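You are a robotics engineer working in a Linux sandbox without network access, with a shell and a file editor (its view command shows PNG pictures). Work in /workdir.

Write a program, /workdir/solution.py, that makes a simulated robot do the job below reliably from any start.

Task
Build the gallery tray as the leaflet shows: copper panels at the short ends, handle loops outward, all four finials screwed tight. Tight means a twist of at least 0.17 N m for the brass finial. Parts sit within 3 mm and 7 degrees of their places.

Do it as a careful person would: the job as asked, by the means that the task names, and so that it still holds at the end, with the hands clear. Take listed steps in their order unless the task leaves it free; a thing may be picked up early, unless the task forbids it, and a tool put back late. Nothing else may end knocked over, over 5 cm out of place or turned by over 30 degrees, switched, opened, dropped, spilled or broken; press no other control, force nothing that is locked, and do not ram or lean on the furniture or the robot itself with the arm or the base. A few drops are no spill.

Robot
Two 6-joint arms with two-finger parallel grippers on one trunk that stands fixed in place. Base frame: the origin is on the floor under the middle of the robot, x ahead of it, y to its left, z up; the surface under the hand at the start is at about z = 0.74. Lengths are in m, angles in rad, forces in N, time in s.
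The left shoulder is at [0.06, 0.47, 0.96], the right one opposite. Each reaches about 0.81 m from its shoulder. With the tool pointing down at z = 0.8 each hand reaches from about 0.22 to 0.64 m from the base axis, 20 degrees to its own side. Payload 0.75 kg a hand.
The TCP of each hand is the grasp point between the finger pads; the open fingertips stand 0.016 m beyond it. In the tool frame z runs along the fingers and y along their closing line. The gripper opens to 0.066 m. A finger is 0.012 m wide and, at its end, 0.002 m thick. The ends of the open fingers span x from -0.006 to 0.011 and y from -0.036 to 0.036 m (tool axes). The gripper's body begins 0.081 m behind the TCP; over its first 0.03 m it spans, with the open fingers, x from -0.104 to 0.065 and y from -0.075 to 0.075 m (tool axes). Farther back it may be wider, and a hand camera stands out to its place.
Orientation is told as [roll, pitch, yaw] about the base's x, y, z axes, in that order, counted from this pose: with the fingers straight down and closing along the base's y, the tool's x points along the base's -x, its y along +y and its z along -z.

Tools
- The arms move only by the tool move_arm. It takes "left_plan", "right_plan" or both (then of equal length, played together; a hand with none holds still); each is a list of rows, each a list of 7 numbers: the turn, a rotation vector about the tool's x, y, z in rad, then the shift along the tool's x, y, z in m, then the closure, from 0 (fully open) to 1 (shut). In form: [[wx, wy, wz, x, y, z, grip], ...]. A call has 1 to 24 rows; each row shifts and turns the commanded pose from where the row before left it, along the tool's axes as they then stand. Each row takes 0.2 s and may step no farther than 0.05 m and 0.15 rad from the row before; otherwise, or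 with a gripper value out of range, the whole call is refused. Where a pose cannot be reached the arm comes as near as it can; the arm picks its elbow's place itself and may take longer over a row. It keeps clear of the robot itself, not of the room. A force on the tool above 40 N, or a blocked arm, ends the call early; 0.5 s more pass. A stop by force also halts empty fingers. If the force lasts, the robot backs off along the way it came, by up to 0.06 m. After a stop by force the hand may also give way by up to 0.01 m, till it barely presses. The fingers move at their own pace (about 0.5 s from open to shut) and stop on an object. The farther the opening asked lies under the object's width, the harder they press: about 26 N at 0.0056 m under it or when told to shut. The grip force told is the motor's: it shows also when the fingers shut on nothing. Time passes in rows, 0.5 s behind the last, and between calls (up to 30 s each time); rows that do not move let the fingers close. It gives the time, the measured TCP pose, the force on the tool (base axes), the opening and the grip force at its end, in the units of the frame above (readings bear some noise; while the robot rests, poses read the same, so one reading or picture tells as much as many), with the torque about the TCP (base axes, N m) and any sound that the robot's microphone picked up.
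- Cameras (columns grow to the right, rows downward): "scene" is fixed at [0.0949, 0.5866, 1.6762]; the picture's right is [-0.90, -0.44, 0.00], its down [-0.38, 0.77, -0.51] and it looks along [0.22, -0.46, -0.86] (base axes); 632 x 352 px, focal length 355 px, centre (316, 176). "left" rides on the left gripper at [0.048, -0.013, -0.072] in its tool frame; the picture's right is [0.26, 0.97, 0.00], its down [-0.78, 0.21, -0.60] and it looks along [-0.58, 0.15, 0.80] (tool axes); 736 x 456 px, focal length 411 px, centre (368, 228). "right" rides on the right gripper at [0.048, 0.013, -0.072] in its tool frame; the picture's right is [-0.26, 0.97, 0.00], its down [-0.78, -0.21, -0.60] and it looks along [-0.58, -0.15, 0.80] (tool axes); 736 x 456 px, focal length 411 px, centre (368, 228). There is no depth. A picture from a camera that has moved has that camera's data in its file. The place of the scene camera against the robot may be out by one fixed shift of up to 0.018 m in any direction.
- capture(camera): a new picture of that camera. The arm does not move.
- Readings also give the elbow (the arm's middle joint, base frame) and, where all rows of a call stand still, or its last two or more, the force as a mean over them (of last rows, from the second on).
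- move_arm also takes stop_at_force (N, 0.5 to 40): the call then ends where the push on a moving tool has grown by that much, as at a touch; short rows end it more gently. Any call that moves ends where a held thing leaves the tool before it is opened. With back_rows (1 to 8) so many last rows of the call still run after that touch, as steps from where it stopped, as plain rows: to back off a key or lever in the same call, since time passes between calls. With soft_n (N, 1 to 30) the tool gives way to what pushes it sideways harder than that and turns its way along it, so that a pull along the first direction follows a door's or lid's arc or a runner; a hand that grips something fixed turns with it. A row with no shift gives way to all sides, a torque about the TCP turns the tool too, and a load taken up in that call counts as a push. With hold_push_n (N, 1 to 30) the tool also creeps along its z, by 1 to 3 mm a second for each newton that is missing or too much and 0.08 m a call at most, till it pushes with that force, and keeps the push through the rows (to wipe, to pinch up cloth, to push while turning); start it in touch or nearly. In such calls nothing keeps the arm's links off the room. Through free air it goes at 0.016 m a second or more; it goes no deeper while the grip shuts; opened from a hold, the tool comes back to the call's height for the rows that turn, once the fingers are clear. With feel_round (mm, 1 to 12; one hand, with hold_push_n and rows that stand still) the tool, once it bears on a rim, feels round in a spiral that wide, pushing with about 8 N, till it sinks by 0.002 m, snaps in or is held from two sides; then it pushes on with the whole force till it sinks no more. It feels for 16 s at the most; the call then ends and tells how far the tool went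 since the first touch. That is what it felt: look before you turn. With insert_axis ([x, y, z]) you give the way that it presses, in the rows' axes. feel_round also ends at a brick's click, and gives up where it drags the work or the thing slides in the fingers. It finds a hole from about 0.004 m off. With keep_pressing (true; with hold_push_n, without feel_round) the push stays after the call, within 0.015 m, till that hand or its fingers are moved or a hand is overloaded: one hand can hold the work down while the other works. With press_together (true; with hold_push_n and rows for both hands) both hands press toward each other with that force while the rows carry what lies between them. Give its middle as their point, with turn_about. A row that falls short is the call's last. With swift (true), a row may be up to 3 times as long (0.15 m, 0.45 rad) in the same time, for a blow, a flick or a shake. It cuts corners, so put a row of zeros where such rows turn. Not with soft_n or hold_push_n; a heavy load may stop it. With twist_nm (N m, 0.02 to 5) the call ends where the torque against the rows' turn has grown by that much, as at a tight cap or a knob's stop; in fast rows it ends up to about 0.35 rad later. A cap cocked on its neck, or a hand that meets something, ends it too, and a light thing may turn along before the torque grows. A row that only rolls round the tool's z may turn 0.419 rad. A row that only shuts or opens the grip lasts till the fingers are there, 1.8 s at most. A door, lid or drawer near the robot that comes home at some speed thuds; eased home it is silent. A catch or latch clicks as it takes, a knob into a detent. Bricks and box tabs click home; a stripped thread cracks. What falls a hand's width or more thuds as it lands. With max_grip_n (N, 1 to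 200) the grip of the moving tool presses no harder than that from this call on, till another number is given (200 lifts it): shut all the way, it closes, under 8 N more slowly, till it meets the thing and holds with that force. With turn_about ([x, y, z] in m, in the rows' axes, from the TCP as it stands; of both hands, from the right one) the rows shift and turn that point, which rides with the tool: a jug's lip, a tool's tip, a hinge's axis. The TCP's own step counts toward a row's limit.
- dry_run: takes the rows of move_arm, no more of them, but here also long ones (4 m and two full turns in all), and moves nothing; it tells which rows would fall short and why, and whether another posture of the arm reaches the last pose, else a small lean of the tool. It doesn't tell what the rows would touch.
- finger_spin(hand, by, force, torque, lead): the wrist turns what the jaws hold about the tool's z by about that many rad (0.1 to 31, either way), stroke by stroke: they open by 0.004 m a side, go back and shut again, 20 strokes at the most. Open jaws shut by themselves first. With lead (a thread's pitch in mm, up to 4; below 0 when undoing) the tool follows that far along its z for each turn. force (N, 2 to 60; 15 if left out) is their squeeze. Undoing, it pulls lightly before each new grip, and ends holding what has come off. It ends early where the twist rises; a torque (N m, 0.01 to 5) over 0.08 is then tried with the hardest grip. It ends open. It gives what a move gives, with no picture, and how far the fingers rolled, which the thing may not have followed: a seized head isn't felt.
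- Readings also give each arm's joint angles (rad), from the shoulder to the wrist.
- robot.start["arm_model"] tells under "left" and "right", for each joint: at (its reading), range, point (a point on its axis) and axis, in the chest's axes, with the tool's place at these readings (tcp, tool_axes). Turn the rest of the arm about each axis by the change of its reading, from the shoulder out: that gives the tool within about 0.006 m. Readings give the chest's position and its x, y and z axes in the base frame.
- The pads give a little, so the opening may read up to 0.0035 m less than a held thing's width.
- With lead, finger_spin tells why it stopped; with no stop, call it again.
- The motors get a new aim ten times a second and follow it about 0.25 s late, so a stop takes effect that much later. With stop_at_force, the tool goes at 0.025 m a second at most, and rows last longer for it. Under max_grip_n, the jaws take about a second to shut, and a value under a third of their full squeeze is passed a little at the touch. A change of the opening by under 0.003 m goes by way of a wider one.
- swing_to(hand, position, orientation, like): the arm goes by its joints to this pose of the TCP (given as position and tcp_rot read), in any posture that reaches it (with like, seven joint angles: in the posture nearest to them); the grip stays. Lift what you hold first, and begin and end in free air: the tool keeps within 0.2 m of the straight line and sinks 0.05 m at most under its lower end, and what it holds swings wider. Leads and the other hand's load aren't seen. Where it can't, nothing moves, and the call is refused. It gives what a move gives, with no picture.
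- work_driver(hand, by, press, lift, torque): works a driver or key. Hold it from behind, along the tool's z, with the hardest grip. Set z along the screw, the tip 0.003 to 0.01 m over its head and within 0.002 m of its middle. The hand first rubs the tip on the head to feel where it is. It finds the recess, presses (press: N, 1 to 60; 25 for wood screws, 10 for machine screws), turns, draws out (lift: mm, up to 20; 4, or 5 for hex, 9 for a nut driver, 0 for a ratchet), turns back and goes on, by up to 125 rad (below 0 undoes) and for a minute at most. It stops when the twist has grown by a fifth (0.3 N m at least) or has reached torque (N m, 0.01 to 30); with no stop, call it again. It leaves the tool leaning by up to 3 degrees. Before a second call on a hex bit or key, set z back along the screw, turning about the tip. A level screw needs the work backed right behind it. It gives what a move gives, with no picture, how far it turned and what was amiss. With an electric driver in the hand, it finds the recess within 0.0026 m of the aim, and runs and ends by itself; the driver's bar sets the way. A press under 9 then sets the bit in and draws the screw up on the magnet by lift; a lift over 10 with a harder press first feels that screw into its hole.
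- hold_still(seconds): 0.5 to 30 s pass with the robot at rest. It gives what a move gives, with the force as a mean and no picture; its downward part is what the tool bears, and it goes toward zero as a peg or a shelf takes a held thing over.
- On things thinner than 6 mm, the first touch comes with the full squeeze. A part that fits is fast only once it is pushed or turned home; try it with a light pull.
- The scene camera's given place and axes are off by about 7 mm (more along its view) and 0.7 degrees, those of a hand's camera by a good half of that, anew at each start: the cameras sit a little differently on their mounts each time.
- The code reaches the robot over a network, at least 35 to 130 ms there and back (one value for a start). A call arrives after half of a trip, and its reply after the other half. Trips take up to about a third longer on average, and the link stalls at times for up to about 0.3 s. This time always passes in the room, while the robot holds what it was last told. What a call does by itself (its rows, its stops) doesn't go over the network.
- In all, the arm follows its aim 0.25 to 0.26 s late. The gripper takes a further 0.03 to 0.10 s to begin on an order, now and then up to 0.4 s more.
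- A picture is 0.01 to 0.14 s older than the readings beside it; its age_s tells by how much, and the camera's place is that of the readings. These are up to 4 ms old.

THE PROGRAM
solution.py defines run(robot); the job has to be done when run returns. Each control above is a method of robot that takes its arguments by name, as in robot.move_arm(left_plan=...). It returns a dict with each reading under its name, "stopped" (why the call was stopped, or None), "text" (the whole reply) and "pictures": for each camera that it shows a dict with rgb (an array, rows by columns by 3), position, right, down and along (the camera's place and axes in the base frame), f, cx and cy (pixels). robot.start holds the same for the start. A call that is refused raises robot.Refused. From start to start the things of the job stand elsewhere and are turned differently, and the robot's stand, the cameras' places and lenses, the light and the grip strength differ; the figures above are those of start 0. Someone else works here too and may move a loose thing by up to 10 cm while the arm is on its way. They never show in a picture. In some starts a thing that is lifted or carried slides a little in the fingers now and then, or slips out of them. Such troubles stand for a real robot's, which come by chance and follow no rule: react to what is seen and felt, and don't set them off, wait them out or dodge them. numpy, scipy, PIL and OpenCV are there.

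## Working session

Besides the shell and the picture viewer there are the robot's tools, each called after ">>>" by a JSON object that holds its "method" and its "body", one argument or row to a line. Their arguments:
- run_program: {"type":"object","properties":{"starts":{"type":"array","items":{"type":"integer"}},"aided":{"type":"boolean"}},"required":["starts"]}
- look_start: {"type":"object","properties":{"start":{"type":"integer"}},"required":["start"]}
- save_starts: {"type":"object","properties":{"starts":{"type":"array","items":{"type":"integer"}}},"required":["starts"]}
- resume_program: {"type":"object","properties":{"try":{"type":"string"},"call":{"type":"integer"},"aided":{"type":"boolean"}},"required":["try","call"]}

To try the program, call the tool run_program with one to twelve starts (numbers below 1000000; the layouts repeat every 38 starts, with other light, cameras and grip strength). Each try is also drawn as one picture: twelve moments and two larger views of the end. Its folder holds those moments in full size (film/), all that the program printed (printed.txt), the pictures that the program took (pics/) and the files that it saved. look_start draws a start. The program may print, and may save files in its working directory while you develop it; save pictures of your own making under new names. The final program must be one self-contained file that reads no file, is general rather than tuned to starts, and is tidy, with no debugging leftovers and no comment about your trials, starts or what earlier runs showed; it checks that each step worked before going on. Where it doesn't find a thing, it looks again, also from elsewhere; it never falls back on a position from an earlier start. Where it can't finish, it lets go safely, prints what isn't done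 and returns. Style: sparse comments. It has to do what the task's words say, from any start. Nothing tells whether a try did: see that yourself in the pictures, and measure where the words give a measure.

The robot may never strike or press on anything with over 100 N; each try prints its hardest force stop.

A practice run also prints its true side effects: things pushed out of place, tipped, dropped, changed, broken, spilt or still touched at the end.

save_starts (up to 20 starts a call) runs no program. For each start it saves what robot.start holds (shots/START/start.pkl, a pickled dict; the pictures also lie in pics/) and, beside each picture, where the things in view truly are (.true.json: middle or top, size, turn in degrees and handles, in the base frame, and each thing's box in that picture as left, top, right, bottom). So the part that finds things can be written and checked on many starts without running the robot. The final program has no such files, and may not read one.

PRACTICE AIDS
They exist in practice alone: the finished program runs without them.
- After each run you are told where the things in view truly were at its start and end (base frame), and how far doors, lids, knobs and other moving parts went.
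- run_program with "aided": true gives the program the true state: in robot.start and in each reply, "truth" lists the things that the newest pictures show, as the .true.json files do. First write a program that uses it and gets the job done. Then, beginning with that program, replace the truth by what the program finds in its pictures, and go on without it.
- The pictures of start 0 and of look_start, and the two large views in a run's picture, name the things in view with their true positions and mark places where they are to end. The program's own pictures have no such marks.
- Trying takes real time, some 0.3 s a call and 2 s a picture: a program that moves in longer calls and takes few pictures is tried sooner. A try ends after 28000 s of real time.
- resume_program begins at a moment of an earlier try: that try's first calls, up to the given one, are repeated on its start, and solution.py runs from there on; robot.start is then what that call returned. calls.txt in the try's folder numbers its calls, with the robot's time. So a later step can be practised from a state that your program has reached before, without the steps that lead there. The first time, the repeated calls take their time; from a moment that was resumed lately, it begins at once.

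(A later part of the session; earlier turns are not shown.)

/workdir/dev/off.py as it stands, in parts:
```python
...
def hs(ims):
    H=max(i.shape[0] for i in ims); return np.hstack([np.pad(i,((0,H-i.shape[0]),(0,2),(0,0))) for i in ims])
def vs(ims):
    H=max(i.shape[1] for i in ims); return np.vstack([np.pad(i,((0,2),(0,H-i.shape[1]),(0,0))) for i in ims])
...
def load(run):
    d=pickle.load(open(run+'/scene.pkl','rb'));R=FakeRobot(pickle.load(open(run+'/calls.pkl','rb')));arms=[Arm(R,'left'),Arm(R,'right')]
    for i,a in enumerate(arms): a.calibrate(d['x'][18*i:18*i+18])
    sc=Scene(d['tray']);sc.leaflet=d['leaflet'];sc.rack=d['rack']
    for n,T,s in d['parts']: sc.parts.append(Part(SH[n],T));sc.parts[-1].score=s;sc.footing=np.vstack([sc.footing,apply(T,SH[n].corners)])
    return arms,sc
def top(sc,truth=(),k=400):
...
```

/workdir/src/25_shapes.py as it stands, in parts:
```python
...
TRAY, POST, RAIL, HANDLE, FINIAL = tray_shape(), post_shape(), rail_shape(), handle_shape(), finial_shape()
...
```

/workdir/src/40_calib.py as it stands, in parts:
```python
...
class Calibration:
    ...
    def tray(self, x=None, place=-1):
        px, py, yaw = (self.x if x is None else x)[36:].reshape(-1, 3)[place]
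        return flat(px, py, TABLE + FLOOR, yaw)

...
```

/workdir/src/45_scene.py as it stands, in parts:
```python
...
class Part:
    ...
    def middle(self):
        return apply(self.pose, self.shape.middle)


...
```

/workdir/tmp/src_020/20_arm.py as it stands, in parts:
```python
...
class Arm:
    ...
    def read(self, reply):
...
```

```bash
cd /workdir && export OMP_NUM_THREADS=1; ls runs/020_start79 runs/020_start79/film | head -40; cat > tmp/s9.py <<'E'
exec(open('dev/off.py').read())
ims=[]
for r in ('020_start79','020_start98'):
    arms,sc=load('runs/'+r);print([(p.middle[:2]*1e3).round() for p in sc.parts if p.shape is POST],sc.tray[:2,3]);ims.append(top(sc,k=520))
ims=[hs(ims),hs([cv2.imread(sorted(glob.glob('runs/%s/pics/*scene*.png'%r))[0]) for r in ('020_start79','020_start98')])]
cv2.imwrite('tmp/a.png',vs(ims))
E
python3 tmp/s9.py; grep -E "leaflet|sighted|found" runs/020_start79/log.txt | cut -c1-220 | head -20
```

```text
runs/020_start79:
calls.pkl
calls.txt
film
film.png
log.txt
pics
printed.txt
scene.pkl
shots.pkl
solution.py
state_121.pkl
state_147.pkl
state_173.pkl
state_199.pkl
state_226.pkl
state_88.pkl

runs/020_start79/film:
00_0s.png
01_18s.png
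02_44s.png
03_66s.png
04_86s.png
05_102s.png
06_129s.png
07_177s.png
08_214s.png
09_255s.png
10_317s.png
11_366s.png
[array([387., 213.]), array([332., 344.]), array([453., 236.]), array([333., 460.]), array([460., 558.])] [0.36 0.02]
[array([283., 369.]), array([331., 412.]), array([231., 557.]), array([529., 371.]), array([468., 593.])] [0.36 0.11]
[88 131s p41] leaflet (array([589.2, 118. ]), np.float64(6.0)) 22 {'post': 1, 'brass panel': 0, 'copper panel': 0, 'rail': 0, 'handle': 0, 'finial': 0}
[91 162s p42]     sighted 0.709 1 [387.4 213.  740. ] 1
[94 169s p43]     found 0.702 [665.8 107.3 750. ] -6.5e-06
```

View /workdir/tmp/a.png

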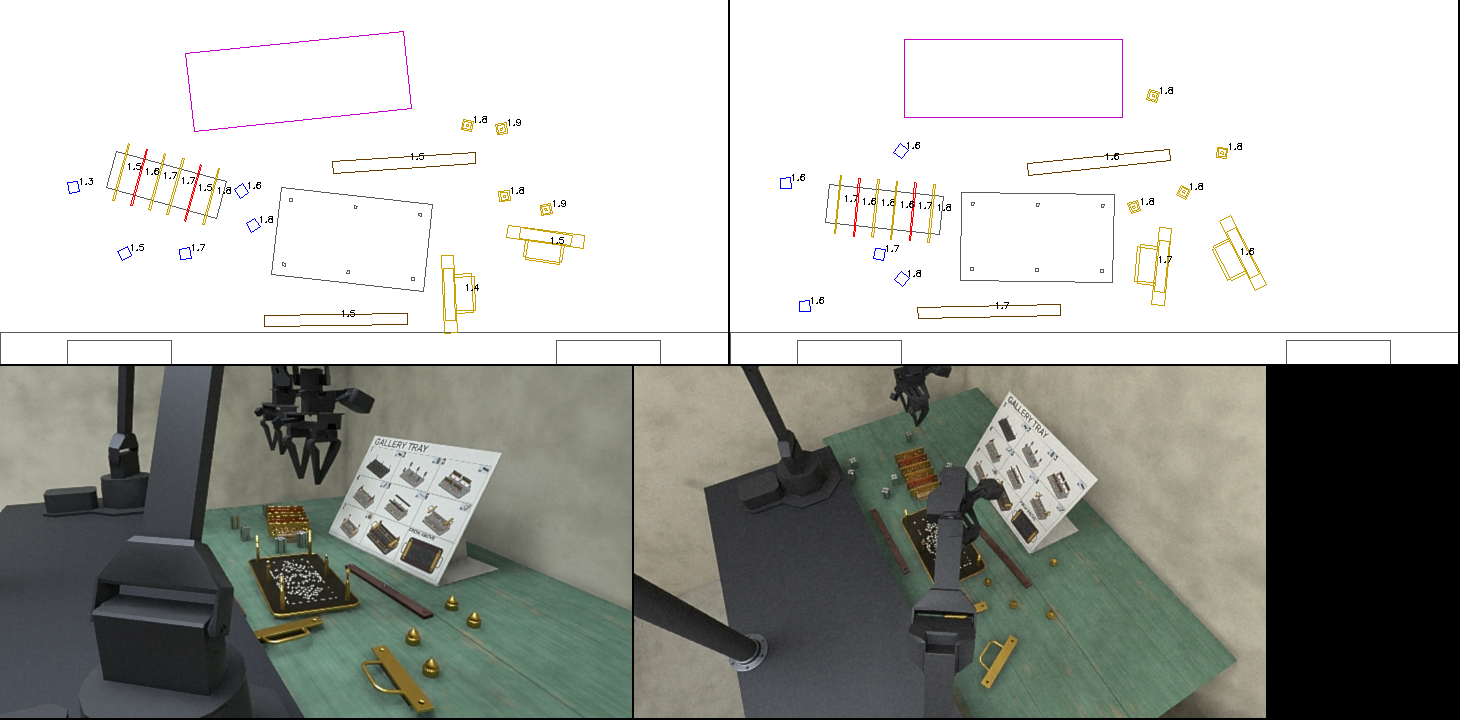

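```bash
cd /workdir; wc src/*.py; ls dev tmp runs | head -150
```

```text
  146   594  3980 src/10_geom.py
  171   838  7464 src/20_arm.py
  184  1396  9026 src/25_shapes.py
  392  2619 19869 src/30_vision.py
  126   823  6094 src/40_calib.py
  154   996  7674 src/45_scene.py
  110   886  5860 src/50_plan.py
  106   539  5168 src/60_job.py
  505  2969 25831 src/70_build.py
 1894 11660 90966 total
dev:
cal1.py
cal2.py
cal3.py
cal4.py
dump.py
e10.py
e11.py
e12.py
e13.py
e14.py
e15.py
e3.py
e4.py
e4a.py
e5.py
e6.py
e7.py
e8.py
e9.py
ed.py
grid.py
hooks.py
lag.py
lag2.py
lay.py
lib0.py
mock.py
mont.py
off.py
parfit.py
plot.py
reach.py
rect.py
show.py
sim.py
stats.py
sv.py
vis0.py

runs:
002_start1
004_start0
005_start0
006_start24
006_start3
006_start6
006_start9
007_start24
007_start3
007_start6
007_start9
008_start0
008_start3
008_start6
009_start3
009_start6
010_start6
011_start39
011_start40
011_start46
011_start63
011_start64
011_start75
012_start6
013_start0
014_start0
014_start13
014_start15
015_start0
015_start13
015_start15
015_start20
015_start28
015_start29
016_start28
017_start28
018_start1
018_start13
018_start15
018_start19
018_start20
018_start3
018_start6
018_start8
019_start19
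019_start20
020_start1001
020_start1003
020_start1007
020_start1009
020_start101
020_start107
020_start19
020_start20
020_start77
020_start79
020_start81
020_start98

tmp:
006_start24.cal
006_start3.cal
006_start6.cal
006_start9.cal
008_start0.cal
008_start3.cal
009_start3.cal
009_start6.cal
a.png
b.png
c1.py
c2.py
cl.py
d1.py
d2.py
d3.py
d4.py
d5.py
d6.py
det39.pkl
det75.pkl
ed1.py
ed2.py
ed3.py
ed4.py
ed5.py
ed6.py
eyes.pkl
f1.py
f2.py
f3.py
f4.py
f5.py
f6.py
f7.py
f8.py
f9.py
h1.py
h2.py
h3.py
h4.py
h5.py
h6.py
h7.py
h8.py
k1.py
k2.py
k3.py
k4.py
```

```bash
cd /workdir; cat src/10_geom.py src/20_arm.py
```

```text
"""Builds the gallery tray with two arms, guided by the hand cameras.

Poses are 4x4 matrices in the base frame. A part's frame has its origin in the middle of its underside,
x along its length and z up. The tray's frame lies in the middle of its upper face.
"""
import itertools
import time
from copy import copy
from functools import cache, cached_property, lru_cache

import cv2
import numpy as np
from scipy.optimize import linear_sum_assignment
from scipy.spatial.transform import Rotation

cv2.setNumThreads(1)
PI = np.pi
DEG = PI / 180
inv = np.linalg.inv
norm = np.linalg.norm


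class Failed(Exception):
    """A step did not work."""


# ---------------------------------------------------------------- geometry

def rot_x(a):
    c, s = np.cos(a), np.sin(a)
    return np.array([[1, 0, 0], [0, c, -s], [0, s, c]])


def rot_y(a):
    c, s = np.cos(a), np.sin(a)
    return np.array([[c, 0, s], [0, 1, 0], [-s, 0, c]])


def rot_z(a):
    c, s = np.cos(a), np.sin(a)
    return np.array([[c, -s, 0], [s, c, 0], [0, 0, 1]])


def rot(vector):
    return cv2.Rodrigues(np.array(vector, float))[0]


def rotvec(T):
    return Rotation.from_matrix(T[:3, :3]).as_rotvec()


def angle(A, B):
    return np.arccos(np.clip(((A[:3, :3] * B[:3, :3]).sum() - 1) / 2, -1, 1))


def pose(R=np.eye(3), p=(0, 0, 0)):
    T = np.eye(4)
    T[:3, :3], T[:3, 3] = R, p
    return T


def shift(x=0, y=0, z=0):
    return pose(p=(x, y, z))


def flat(x, y, z, yaw):
    return pose(rot_z(yaw), (x, y, z))


def twist(v):
    return pose(rot(v[:3]), v[3:])


def twists(rows):
    out = np.tile(np.eye(4), (len(rows), 1, 1))
    out[:, :3, :3], out[:, :3, 3] = Rotation.from_rotvec(rows[:, :3]).as_matrix(), rows[:, 3:]
    return out


def untwist(T):
    return np.r_[rotvec(T), T[:3, 3]]


def apply(T, points):
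    return np.asarray(points, float) @ T[:3, :3].T + T[:3, 3]


def yaw_of(T):
    return np.arctan2(T[1, 0], T[0, 0])


def wrap(a, period=2 * PI):
    return (a + period / 2) % period - period / 2


def blend(A, B, u):
    return pose(A[:3, :3] @ rot(u * rotvec(inv(A) @ B)), A[:3, 3] + u * (B - A)[:3, 3])


def apart(A, B):
    return norm((A - B)[:3, 3])


# ---------------------------------------------------------------- kinematics

DOWN = np.diag([-1.0, 1.0, -1.0])
UPPER_ARM = np.array([0.06, 0, 0.3])
FOREARM, HAND = 0.3, 0.1997
REACH = 0.594
Q_MIN = np.array([-2.0, -1.5, 0.3, -2.0, 0.3, -2.95])
Q_MAX = np.array([2.0, 1.2, 2.95, 2.0, 2.12, 2.95])


def tool(p, yaw=0, tilt=0, roll=0):
    """Fingers down at p, leaning by tilt towards the direction yaw, which the camera faces."""
    return pose(rot_z(yaw) @ rot_y(-tilt) @ rot_x(roll) @ DOWN, p)


def forward(shoulder, q):
    upper = rot_z(q[0]) @ rot_y(q[1])
    fore = upper @ rot_y(q[2])
    R = fore @ rot_z(q[3]) @ rot_y(q[4]) @ rot_z(q[5])
    return pose(R, shoulder + upper @ UPPER_ARM + fore[:, 2] * FOREARM + R[:, 2] * HAND)


def inverse(shoulder, T):
    w = T[:3, 3] - HAND * T[:3, 2] - shoulder
    a, b = norm(UPPER_ARM), FOREARM
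    d = np.clip(norm(w), 0.05, a + b - 1e-6)
    waist, slope = np.arctan2(w[1], w[0]), np.arctan2(norm(w[:2]), w[2])
    upper = slope - np.arccos((a * a + d * d - b * b) / (2 * a * d)) - np.arctan2(UPPER_ARM[0], UPPER_ARM[2])
    fore = slope + np.arccos((b * b + d * d - a * a) / (2 * b * d))
    M = (rot_z(waist) @ rot_y(fore)).T @ T[:3, :3]
    return np.array([waist, upper, fore - upper, np.arctan2(M[1, 2], M[0, 2]),
                     np.arccos(np.clip(M[2, 2], -1, 1)), np.arctan2(M[2, 1], -M[2, 0])])


def gravity(q):
    """Rough torque of the arm's own weight on each joint."""
    fore = rot_y(q[1] + q[2])
    rolled = fore @ rot_z(q[3])
    elbow = (rot_y(q[1]) @ UPPER_ARM)[0]
    hand = rolled @ rot_y(q[4]) @ rot_z(q[5]) @ [-0.01, 0, 0.09]
    wrist = 7.35 * np.array([-hand[1], hand[0], 0])
    at_elbow = wrist[1] + 3.53 * fore[0, 2]
    return np.array([0, at_elbow + 19.8 * elbow, at_elbow, wrist @ fore[:, 2], wrist @ rolled[:, 1], 0])


# ---------------------------------------------------------------- arms

SAG = np.array([0, -0.0025, -0.0025, -0.010, -0.006, 0])
FRICTION = np.array([0.0022, 0.0145, 0.0075, 0.0024, 0.003, 0.0024])
REVERSAL = np.array([0.0015, 0.003, 0.003, 0.0015, 0.0015, 0.0015])
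OPEN = 0.066


class Arm:
    """One arm. Its methods take true poses and allow for calibration, sag and friction."""

    def __init__(self, robot, name):
        self.robot, self.name = robot, name
        self.side = 1 if name == "left" else -1
        start = robot.start
        self.shoulder = np.round(np.add(start["arm_model"][name]["point"][1], start["chest position"]), 3)
        self.read(start)
        data = start["pictures"][name]
        self.mount = pose((inv(self.reading) @ camera_pose(data))[:3, :3], (0.04835, -0.0128 * self.side, -0.07235))
        self.camera_bias = data["position"] - (self.reading @ self.mount)[:3, 3]
        self.lens = data["f"], np.array([data["cx"], data["cy"]]) - 0.5, np.array(np.shape(data["rgb"])[1::-1])
        self.calibrate(np.zeros(18))
        self.aim = self.reading
        self.goal = self.q
        self.trend = np.zeros(6)
        self.trim = np.zeros(6)
        self.grip = 0.0
        self.part, self.hold = None, None
        self.in_step = False

    def calibrate(self, errors):
        """Takes six joint offsets, the twist of the arm's foot and the twist of its camera."""
        self.offsets = errors[:6]
        self.foot = shift(*self.shoulder) @ twist(errors[6:12]) @ shift(*-self.shoulder)
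        self.to_foot = inv(self.foot)
        self.eye = self.mount @ twist(errors[12:])

    def read(self, reply):
        n = self.name
        R = Rotation.from_euler("xyz", reply[n + "_tcp_rot"]).as_matrix() @ DOWN
        self.reading = pose(R, reply[n + "_position"])
        self.q = inverse(self.shoulder, self.reading)
        self.gap = reply[n + "_finger_gap"]
        self.force = np.array(reply[n + "_ft_force"])
        self.twist = -np.dot(reply[n + "_torque"], R[:, 2])
        self.reply = reply

    def true_pose(self, q):
        return self.foot @ forward(self.shoulder, q + self.offsets)

    @property
    def tcp(self):
        return self.true_pose(self.q)

    def motors(self, T):
        return inverse(self.shoulder, self.to_foot @ T) - self.offsets

    def stretch(self, T):
        return norm((self.to_foot @ T)[:3] @ [0, 0, -HAND, 1] - self.shoulder)

    def reaches(self, T, spare=0.0):
        if not 0.13 < self.stretch(T) < REACH - spare:
            return False
        q = self.motors(T)
        return bool((q > Q_MIN).all() and (q < Q_MAX).all())

    def command(self, q):
        self.trend = np.clip(self.trend + (q - self.goal) / REVERSAL, -1, 1)
        self.goal = q
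        ask = q + SAG * gravity(q) + FRICTION * self.trend + self.trim
        return forward(self.shoulder, np.clip(ask, Q_MIN - 0.07, Q_MAX + [0, 0.02, 0.07, 0.07, 0.07, 0.07]))

    def send(self, aims):
        rows = []
        for T in aims:
            n = int(max(apart(self.aim, T) / 0.0495, angle(self.aim, T) / 0.149)) + 1
            for step in [blend(self.aim, T, (i + 1) / n) for i in range(n)]:
                rows.append([*untwist(inv(self.aim) @ step).tolist(), float(self.grip)])
                self.aim = step
        for i in range(0, len(rows), 24):
            self.read(self.robot.move_arm(**{self.name + "_plan": rows[i:i + 24]}))
            if self.reply["stopped"]:
                break
        if self.reply["stopped"] or apart(self.tcp, self.true_pose(self.goal)) > 0.03:
            self.lose_step()
            raise Failed(self.reply["stopped"] or f"the {self.name} arm fell short")

    def lose_step(self):
        self.aim, self.goal, self.in_step = self.reading, self.q, False
        self.trend, self.trim = np.zeros(6), -SAG * gravity(self.q)

    def get_in_step(self, T=None):
        """An absolute move in free air, after which the commanded pose is known again."""
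        self.trim = self.trim / 2 * self.in_step
        aim = self.command(self.goal if T is None else self.motors(T))
        turn = Rotation.from_matrix(aim[:3, :3] @ DOWN).as_euler("xyz")
        try:
            self.read(self.robot.swing_to(hand=self.name, position=aim[:3, 3].tolist(), orientation=turn.tolist(),
                                          like=self.reply[self.name + "_joint angles"]))
            self.aim, self.in_step = aim, True
        except self.robot.Refused:
            self.send([aim])

    def follow(self, poses):
        self.send([self.command(self.motors(T)) for T in poses])

    def line(self, T, step=0.02, start=None):
        A = self.true_pose(self.goal) if start is None else start
        n = int(max(apart(A, T) / step, angle(A, T) / 0.12)) + 1
        return [blend(A, T, (i + 1) / n) for i in range(n)]

    def move(self, T, step=0.02):
        self.follow(self.line(T, step))

    def arc(self, A, B):
        """Poses from A to B by way of the joints, never lower than the straight line."""
        a, b = self.motors(A), self.motors(B)
        path, last = [], A
        for u in np.linspace(0, 1, 241)[1:-1]:
            T = self.true_pose(a + u * (b - a))
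            T[2, 3] = max(T[2, 3], A[2, 3] + u * (B[2, 3] - A[2, 3]))
            if apart(last, T) > 0.035 or angle(last, T) > 0.115:
                path.append(T)
                last = T
        return path + [B]

    def ease(self, T, step=0.01):
        """A short move in free air; what it misses by trims the moves that follow."""
        poses, self.goal = self.line(T, step), self.q
        self.follow(poses)
        self.trim = np.clip(self.trim + 0.35 * (self.goal - self.q), -0.012, 0.012)
        log('    ease', (self.tcp - T)[:3, 3] * 1e3, (self.q - self.goal) * 1e3, self.trim * 1e3)

    def drag(self, step):
        """A slow move against friction; what the joints lag by is added to their aim."""
        trim, poses = self.trim, self.line(shift(*step) @ self.true_pose(self.goal), 0.003)
        for T in poses:
            self.follow([T])
            log('    drag', (self.tcp - T)[:3, 3] * 1e3, self.trim * 1e3, self.force)
            if norm(self.force) > 30:
                break
            self.trim = np.clip(self.trim + 0.6 * (self.goal - self.q), -0.08, 0.08)
        self.trim, self.goal = trim, self.q
        self.follow([self.tcp])

    def spread(self, gap):
        """Sets the opening for the next move."""
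        self.grip = float(np.clip(1 - gap / OPEN, 0, 1))

    def fingers(self, gap):
        self.spread(gap)
        self.send([self.aim])

    def roll(self, turn, step=0.41, **limits):
        """Sets the fingers, then turns the last joint alone; returns why it was stopped, if it was."""
        n = int(np.ceil(abs(turn) / step))
        rows = [[0, 0, float(turn) / n if i else 0, 0, 0, 0, self.grip] for i in range(n + 1)]
        self.read(self.robot.move_arm(**{self.name + "_plan": rows}, **limits))
        self.aim, self.goal = self.aim @ flat(0, 0, 0, turn), self.goal + np.r_[0, 0, 0, 0, 0, turn]
        if self.reply["stopped"]:
            self.lose_step()
        return self.reply["stopped"]

    def look(self):
        time.sleep(0.35)  # lets the arm come to rest
        data = self.robot.capture(camera=self.name)["pictures"][self.name]
        self.reading = shift(*-self.camera_bias) @ camera_pose(data) @ inv(self.mount)
        self.q = inverse(self.shoulder, self.reading)
        return Picture(data, self)
```

```bash
cd /workdir; cat src/25_shapes.py
```

```text
# ---------------------------------------------------------------- shapes
# They are drawn in mm. An edge sample is a row of: point, direction, the normals of the two faces that meet
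# there, a radius if it is the outline of a round rod, and 1 if it is a painted line.

MM = 0.001
TABLE = 0.74
FLOOR = 0.010
X, Y, Z = np.eye(3)
CUBE = np.array(list(itertools.product((-1, 1), repeat=3)))


def samples(points, along, faces, radius=0, line=0):
    out = np.zeros((len(points), 14))
    out[:, :3], out[:, 3:6], out[:, 6:9], out[:, 9:12], out[:, 12:] = points * MM, along, *faces, (radius * MM, line)
    return out


def segment(a, b, faces=(Z, Z), step=2.5, **kind):
    a, b = np.array(a, float), np.array(b, float)
    n = max(1, round(norm(b - a) / step))
    return samples(a + np.outer((np.arange(n) + 0.5) / n, b - a), (b - a) / norm(b - a), faces, **kind)


def ring(centre, r, faces=(0, 0), start=0, sweep=2 * PI, step=2.5, **kind):
    """A level circle; its faces are given by their normals' angles from the vertical."""
    n = max(4, round(sweep * r / step))
    a = start + sweep * (np.arange(n) + 0.5) / n
    out = np.c_[np.cos(a), np.sin(a), 0 * a]
    normals = [out * np.sin(f * DEG) + Z * np.cos(f * DEG) for f in faces]
    return samples(np.add(centre, r * out), np.cross(Z, out), normals, **kind)


def rod(a, b, radius):
    return np.vstack([segment(a, b, (9 * Z, -9 * Z), radius=s * radius) for s in (1, -1)])


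def moved(T, edges):
    turned = (edges[:, 3:12].reshape(-1, 3) @ T[:3, :3].T).reshape(-1, 9)
    return np.c_[apply(T, edges[:, :3]), turned, edges[:, 12:]]


def around(count, *edges):
    return np.vstack([moved(flat(0, 0, 0, 2 * PI * k / count), np.vstack(edges)) for k in range(count)])


def upside_down(height):
    return pose(rot_x(PI), (0, 0, height * MM))


def both_ways_up(height, *edges):
    return np.vstack([*edges, moved(upside_down(height), np.vstack(edges))])


def slab(a, b, low, high, step=2.5):
    top = around(2, segment((1 - a, b, high), (a - 1, b, high), (Z, Y), step),
                 segment((a, 1 - b, high), (a, b - 1, high), (Z, X), step / 2))
    upright = [segment((a, s * b, low + 1), (a, s * b, high - 1), (X, s * Y), step) for s in (1, -1)]
    return np.vstack([both_ways_up(low + high, top), around(2, *upright)])


def box(a, b, low, high, x=0, y=0):
    """A box is a pose and its half sizes."""
    return shift(x * MM, y * MM, (low + high) / 2 * MM), np.array([a, b, (high - low) / 2]) * MM


def grid(xs, ys, zs):
    return np.array(list(itertools.product(xs, ys, zs))) * MM


class Shape:
    """Edges to fit, points that show its colour, boxes that it fills, and the poses in which it looks the same."""

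    def __init__(self, name, colour, edges, marks, boxes, turns=2, height=None):
        self.name, self.colour, self.edges, self.marks, self.boxes = name, colour, edges, marks, boxes
        self.sharp_edges = edges[edges[:, 12] == 0]
        self.alike = [flat(0, 0, 0, 2 * PI * k / turns) for k in range(turns)]
        if height:
            self.alike += [S @ upside_down(height) for S in self.alike]
        self.corners = np.vstack([apply(T, CUBE * half) for T, half in boxes])
        self.middle = (self.corners.max(0) + self.corners.min(0)) / 2
        self.half = self.corners.max(0) - self.middle

    def solid(self, T):
        return [(T @ B, half) for B, half in self.boxes]

    def heights(self, T):
        z = apply(T, self.corners)[:, 2]
        return z.min(), z.max()

    def coloured(self, poses):
        """Which marks show the colour. Steel does so only on top; its sides mirror the table."""
        up = poses[..., 2, :3] @ np.trunc((self.marks - self.middle) / self.half * 1.01).T
        return (up > up.max(-1, keepdims=True) - 0.01) | (self.colour != "steel")

    def marks_at(self, T):
        return self.marks[self.coloured(T)]


def post_shape():
    end = [segment((4.4, -3.5, 40), (4.4, 3.5, 40), step=1.5), segment((5.4, -2, 40), (5.4, 2, 40), step=2)]
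    sides = [segment((10, 10, 2), (10, 10, 38), (X, Y), 4)]
    for s in (1, -1):
        end += [segment((9.4, s * 3, 40), (9.4, s * 9, 40), (Z, X), 1.5),
                segment((6, s * 2.7, 40), (9, s * 2.7, 40), step=1.5)]
        sides.append(segment((10, s * 2.1, 2), (10, s * 2.1, 38), (X, X), 5))
    edges = around(4, both_ways_up(40, *end), *sides)
    side = grid((-10, 10), (-6, 6), (4, 15, 25, 36))
    marks = np.vstack([grid((-7, -4.8, 4.8, 7), (-6.5, 6.5), (0, 40)), side, side[:, [1, 0, 2]]])
    return Shape("post", "steel", edges, marks, [box(10, 10, 0, 40)], 4, 40)


def panel_shape(metal):
    a = np.arange(8) * PI / 4
    along = np.c_[-3.9 * np.sin(a), 2.1 * np.cos(a), 0 * a]
    petal = samples(np.c_[7.9 + 3.9 * np.cos(a), 2.1 * np.sin(a), 0 * a], along / norm(along, axis=1)[:, None], (Z, Z))
    flower = around(8, moved(flat(0, 0, 0, PI / 8), petal))
    face = [moved(pose(rot_x(PI / 2), np.array([x, -1.5, 19.5]) * MM), flower) for x in (-37.5, -12.5, 12.5, 37.5)]
    marks = np.vstack([grid(range(-52, 53, 13), [0], [36]), grid((-52, 52), [0], (4, 14, 25))])
    shape = Shape(metal + " panel", metal, slab(56, 1.5, 0, 39), marks, [box(56, 1.5, 0, 39)], 2, 39)
    shape.flowers = around(2, *face)
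    return shape


def rail_shape():
    holes = [ring((x, 0, z), r, step=2) for x in (-125, 0, 125) for r, z in ((4.5, 9), (3.5, 8))]
    return Shape("rail", "wood", np.vstack([slab(137, 11, 0, 8.4, 6), both_ways_up(9, *holes)]),
                 grid(np.linspace(-133, 133, 12), (-7, 7), [9]), [box(137, 11, 0, 9)], 2, 9)


def handle_shape():
    loop = [rod((s * 35, 15, 12.3), (s * 34.5, 30, 15.5), 2.9) for s in (1, -1)]
    loop.append(rod((-18, 46.8, 19.3), (18, 46.8, 19.3), 2.9))
    holes = [ring((x, 0, 13), 3.6, step=1.2) for x in (-62.5, 62.5)]
    marks = np.vstack([grid(np.linspace(-70, 70, 6), (-8, 8), [13]), grid((-35, 35), (19, 24, 29), [14.5]),
                       grid(np.linspace(-18, 18, 6), [46.8], [19.3])])
    boxes = [box(74.5, 12, 9, 13), box(50, 10, 0, 9), box(33, 2.5, 17, 22, y=47)]
    boxes += [box(2.5, 16, 11, 20, x, 28) for x in (-35, 35)]
    return Shape("handle", "brass", np.vstack([slab(74.4, 11.8, 9.2, 13, 4), *loop, *holes]), marks, boxes, 1)


def finial_shape():
    knurl = around(16, segment((11.6, 0, 1), (11.6, 0, 11), (0.16 * X, 0.16 * X)))  # short normals: seen side on only
    onion = [segment((0, 0, z - 1), (0, 0, z + 1), (0.17 * n, -0.17 * n), 1, radius=s * r)
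             for z, r in ((17, 8.8), (19, 7.6), (21, 5.8), (23, 3.6), (25, 1.9)) for n in (X, Y) for s in (1, -1)]
    edges = np.vstack([ring((0, 0, 0), 11.4, (90, 180), step=1.5), ring((0, 0, 11.3), 11.8, (0, 90), step=1.5),
                       ring((0, 0, 16.8), 7.6, step=1.5, radius=1.5), ring((0, 0, 28), 0.9, step=0.7),
                       rod((0, 0, 1), (0, 0, 11), 11.9), knurl, *onion])
    marks = np.vstack([ring((0, 0, z), r, step=8)[:, :3] for z, r in ((2, 9.5), (11, 9.5), (24, 0.5))])
    return Shape("finial", "brass", edges, marks, [box(10, 10, 0, 12), box(7, 7, 12, 20), box(2, 2, 20, 28)], 12)


def tray_shape():
    line = {"line": 1, "step": 3}
    frame = around(2, segment((-108, 47, 0), (108, 47, 0), **line), segment((108, -47, 0), (108, 47, 0), **line))
    scales = [ring((53 + 8 * k, (j - (5 - k) / 2) * 13, 0), 6.4, start=-1.15, sweep=2.3, line=1, step=4)
              for k in range(6) for j in range(6 - k)]
    rim = around(2, segment((-127, 82.1, -0.2), (127, 82.1, -0.2)), segment((144.7, -64, -0.2), (144.7, 64, -0.2)),
                 *[ring((s * 126.7, 64.1, -0.2), 18, start=(1 - s) * PI / 4, sweep=PI / 2) for s in (1, -1)])
    studs, boxes = [], [box(147, 84.5, -10, 0)]
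    for x, y in STUDS:
        top = 65 if x else 47.5
        stud = np.vstack([around(4, segment((3.2, 3.2, 1), (3.2, 3.2, 37), (X, Y))),
                          rod((0, 0, 40), (0, 0, top - 2), 2.7)])
        studs.append(moved(shift(x * MM, y * MM), stud))
        boxes.append(box(2.8, 2.8, 0, top, x, y))
    inlay = np.vstack([frame, around(2, *scales)] + [ring((0, 0, 0), r, **line) for r in (47, 20, 16.9)])
    shape = Shape("tray", None, np.vstack([inlay, rim, *studs]), None, boxes)
    shape.inlay, shape.border = inlay, np.vstack([frame, rim[::2]])
    return shape


STUDS = [(x, y) for x in (-125, 0, 125) for y in (-62.5, 62.5)]
TRAY, POST, RAIL, HANDLE, FINIAL = tray_shape(), post_shape(), rail_shape(), handle_shape(), finial_shape()
BRASS, COPPER = panel_shape("brass"), panel_shape("copper")

# Two convex pieces of a finger; y counts outward from its pad.
FINGER = [np.array(piece) * MM for piece in (
    [(8.5, 0, 16.5), (8.5, 2, 16.5), (-2, 0, 16.5), (-2, 2, 16.5), (15, 3, -27), (15, 20, -27), (-32, 5, -42),
     (-32, 24, -42), (5, 4, -55), (5, 26, -55), (-25, 4, -58)],
    [(x, y, z) for x, z, inner, outer in ((15, -27, 3, 20), (20.5, -35, 4.5, 24), (23.5, -43, 5, 27), (23, -51, 5.5, 27),
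                                          (19, -57, 5.5, 27), (8, -75, 6, 27), (-10, -75, 6, 27))
     for y in (inner, outer)])]
```

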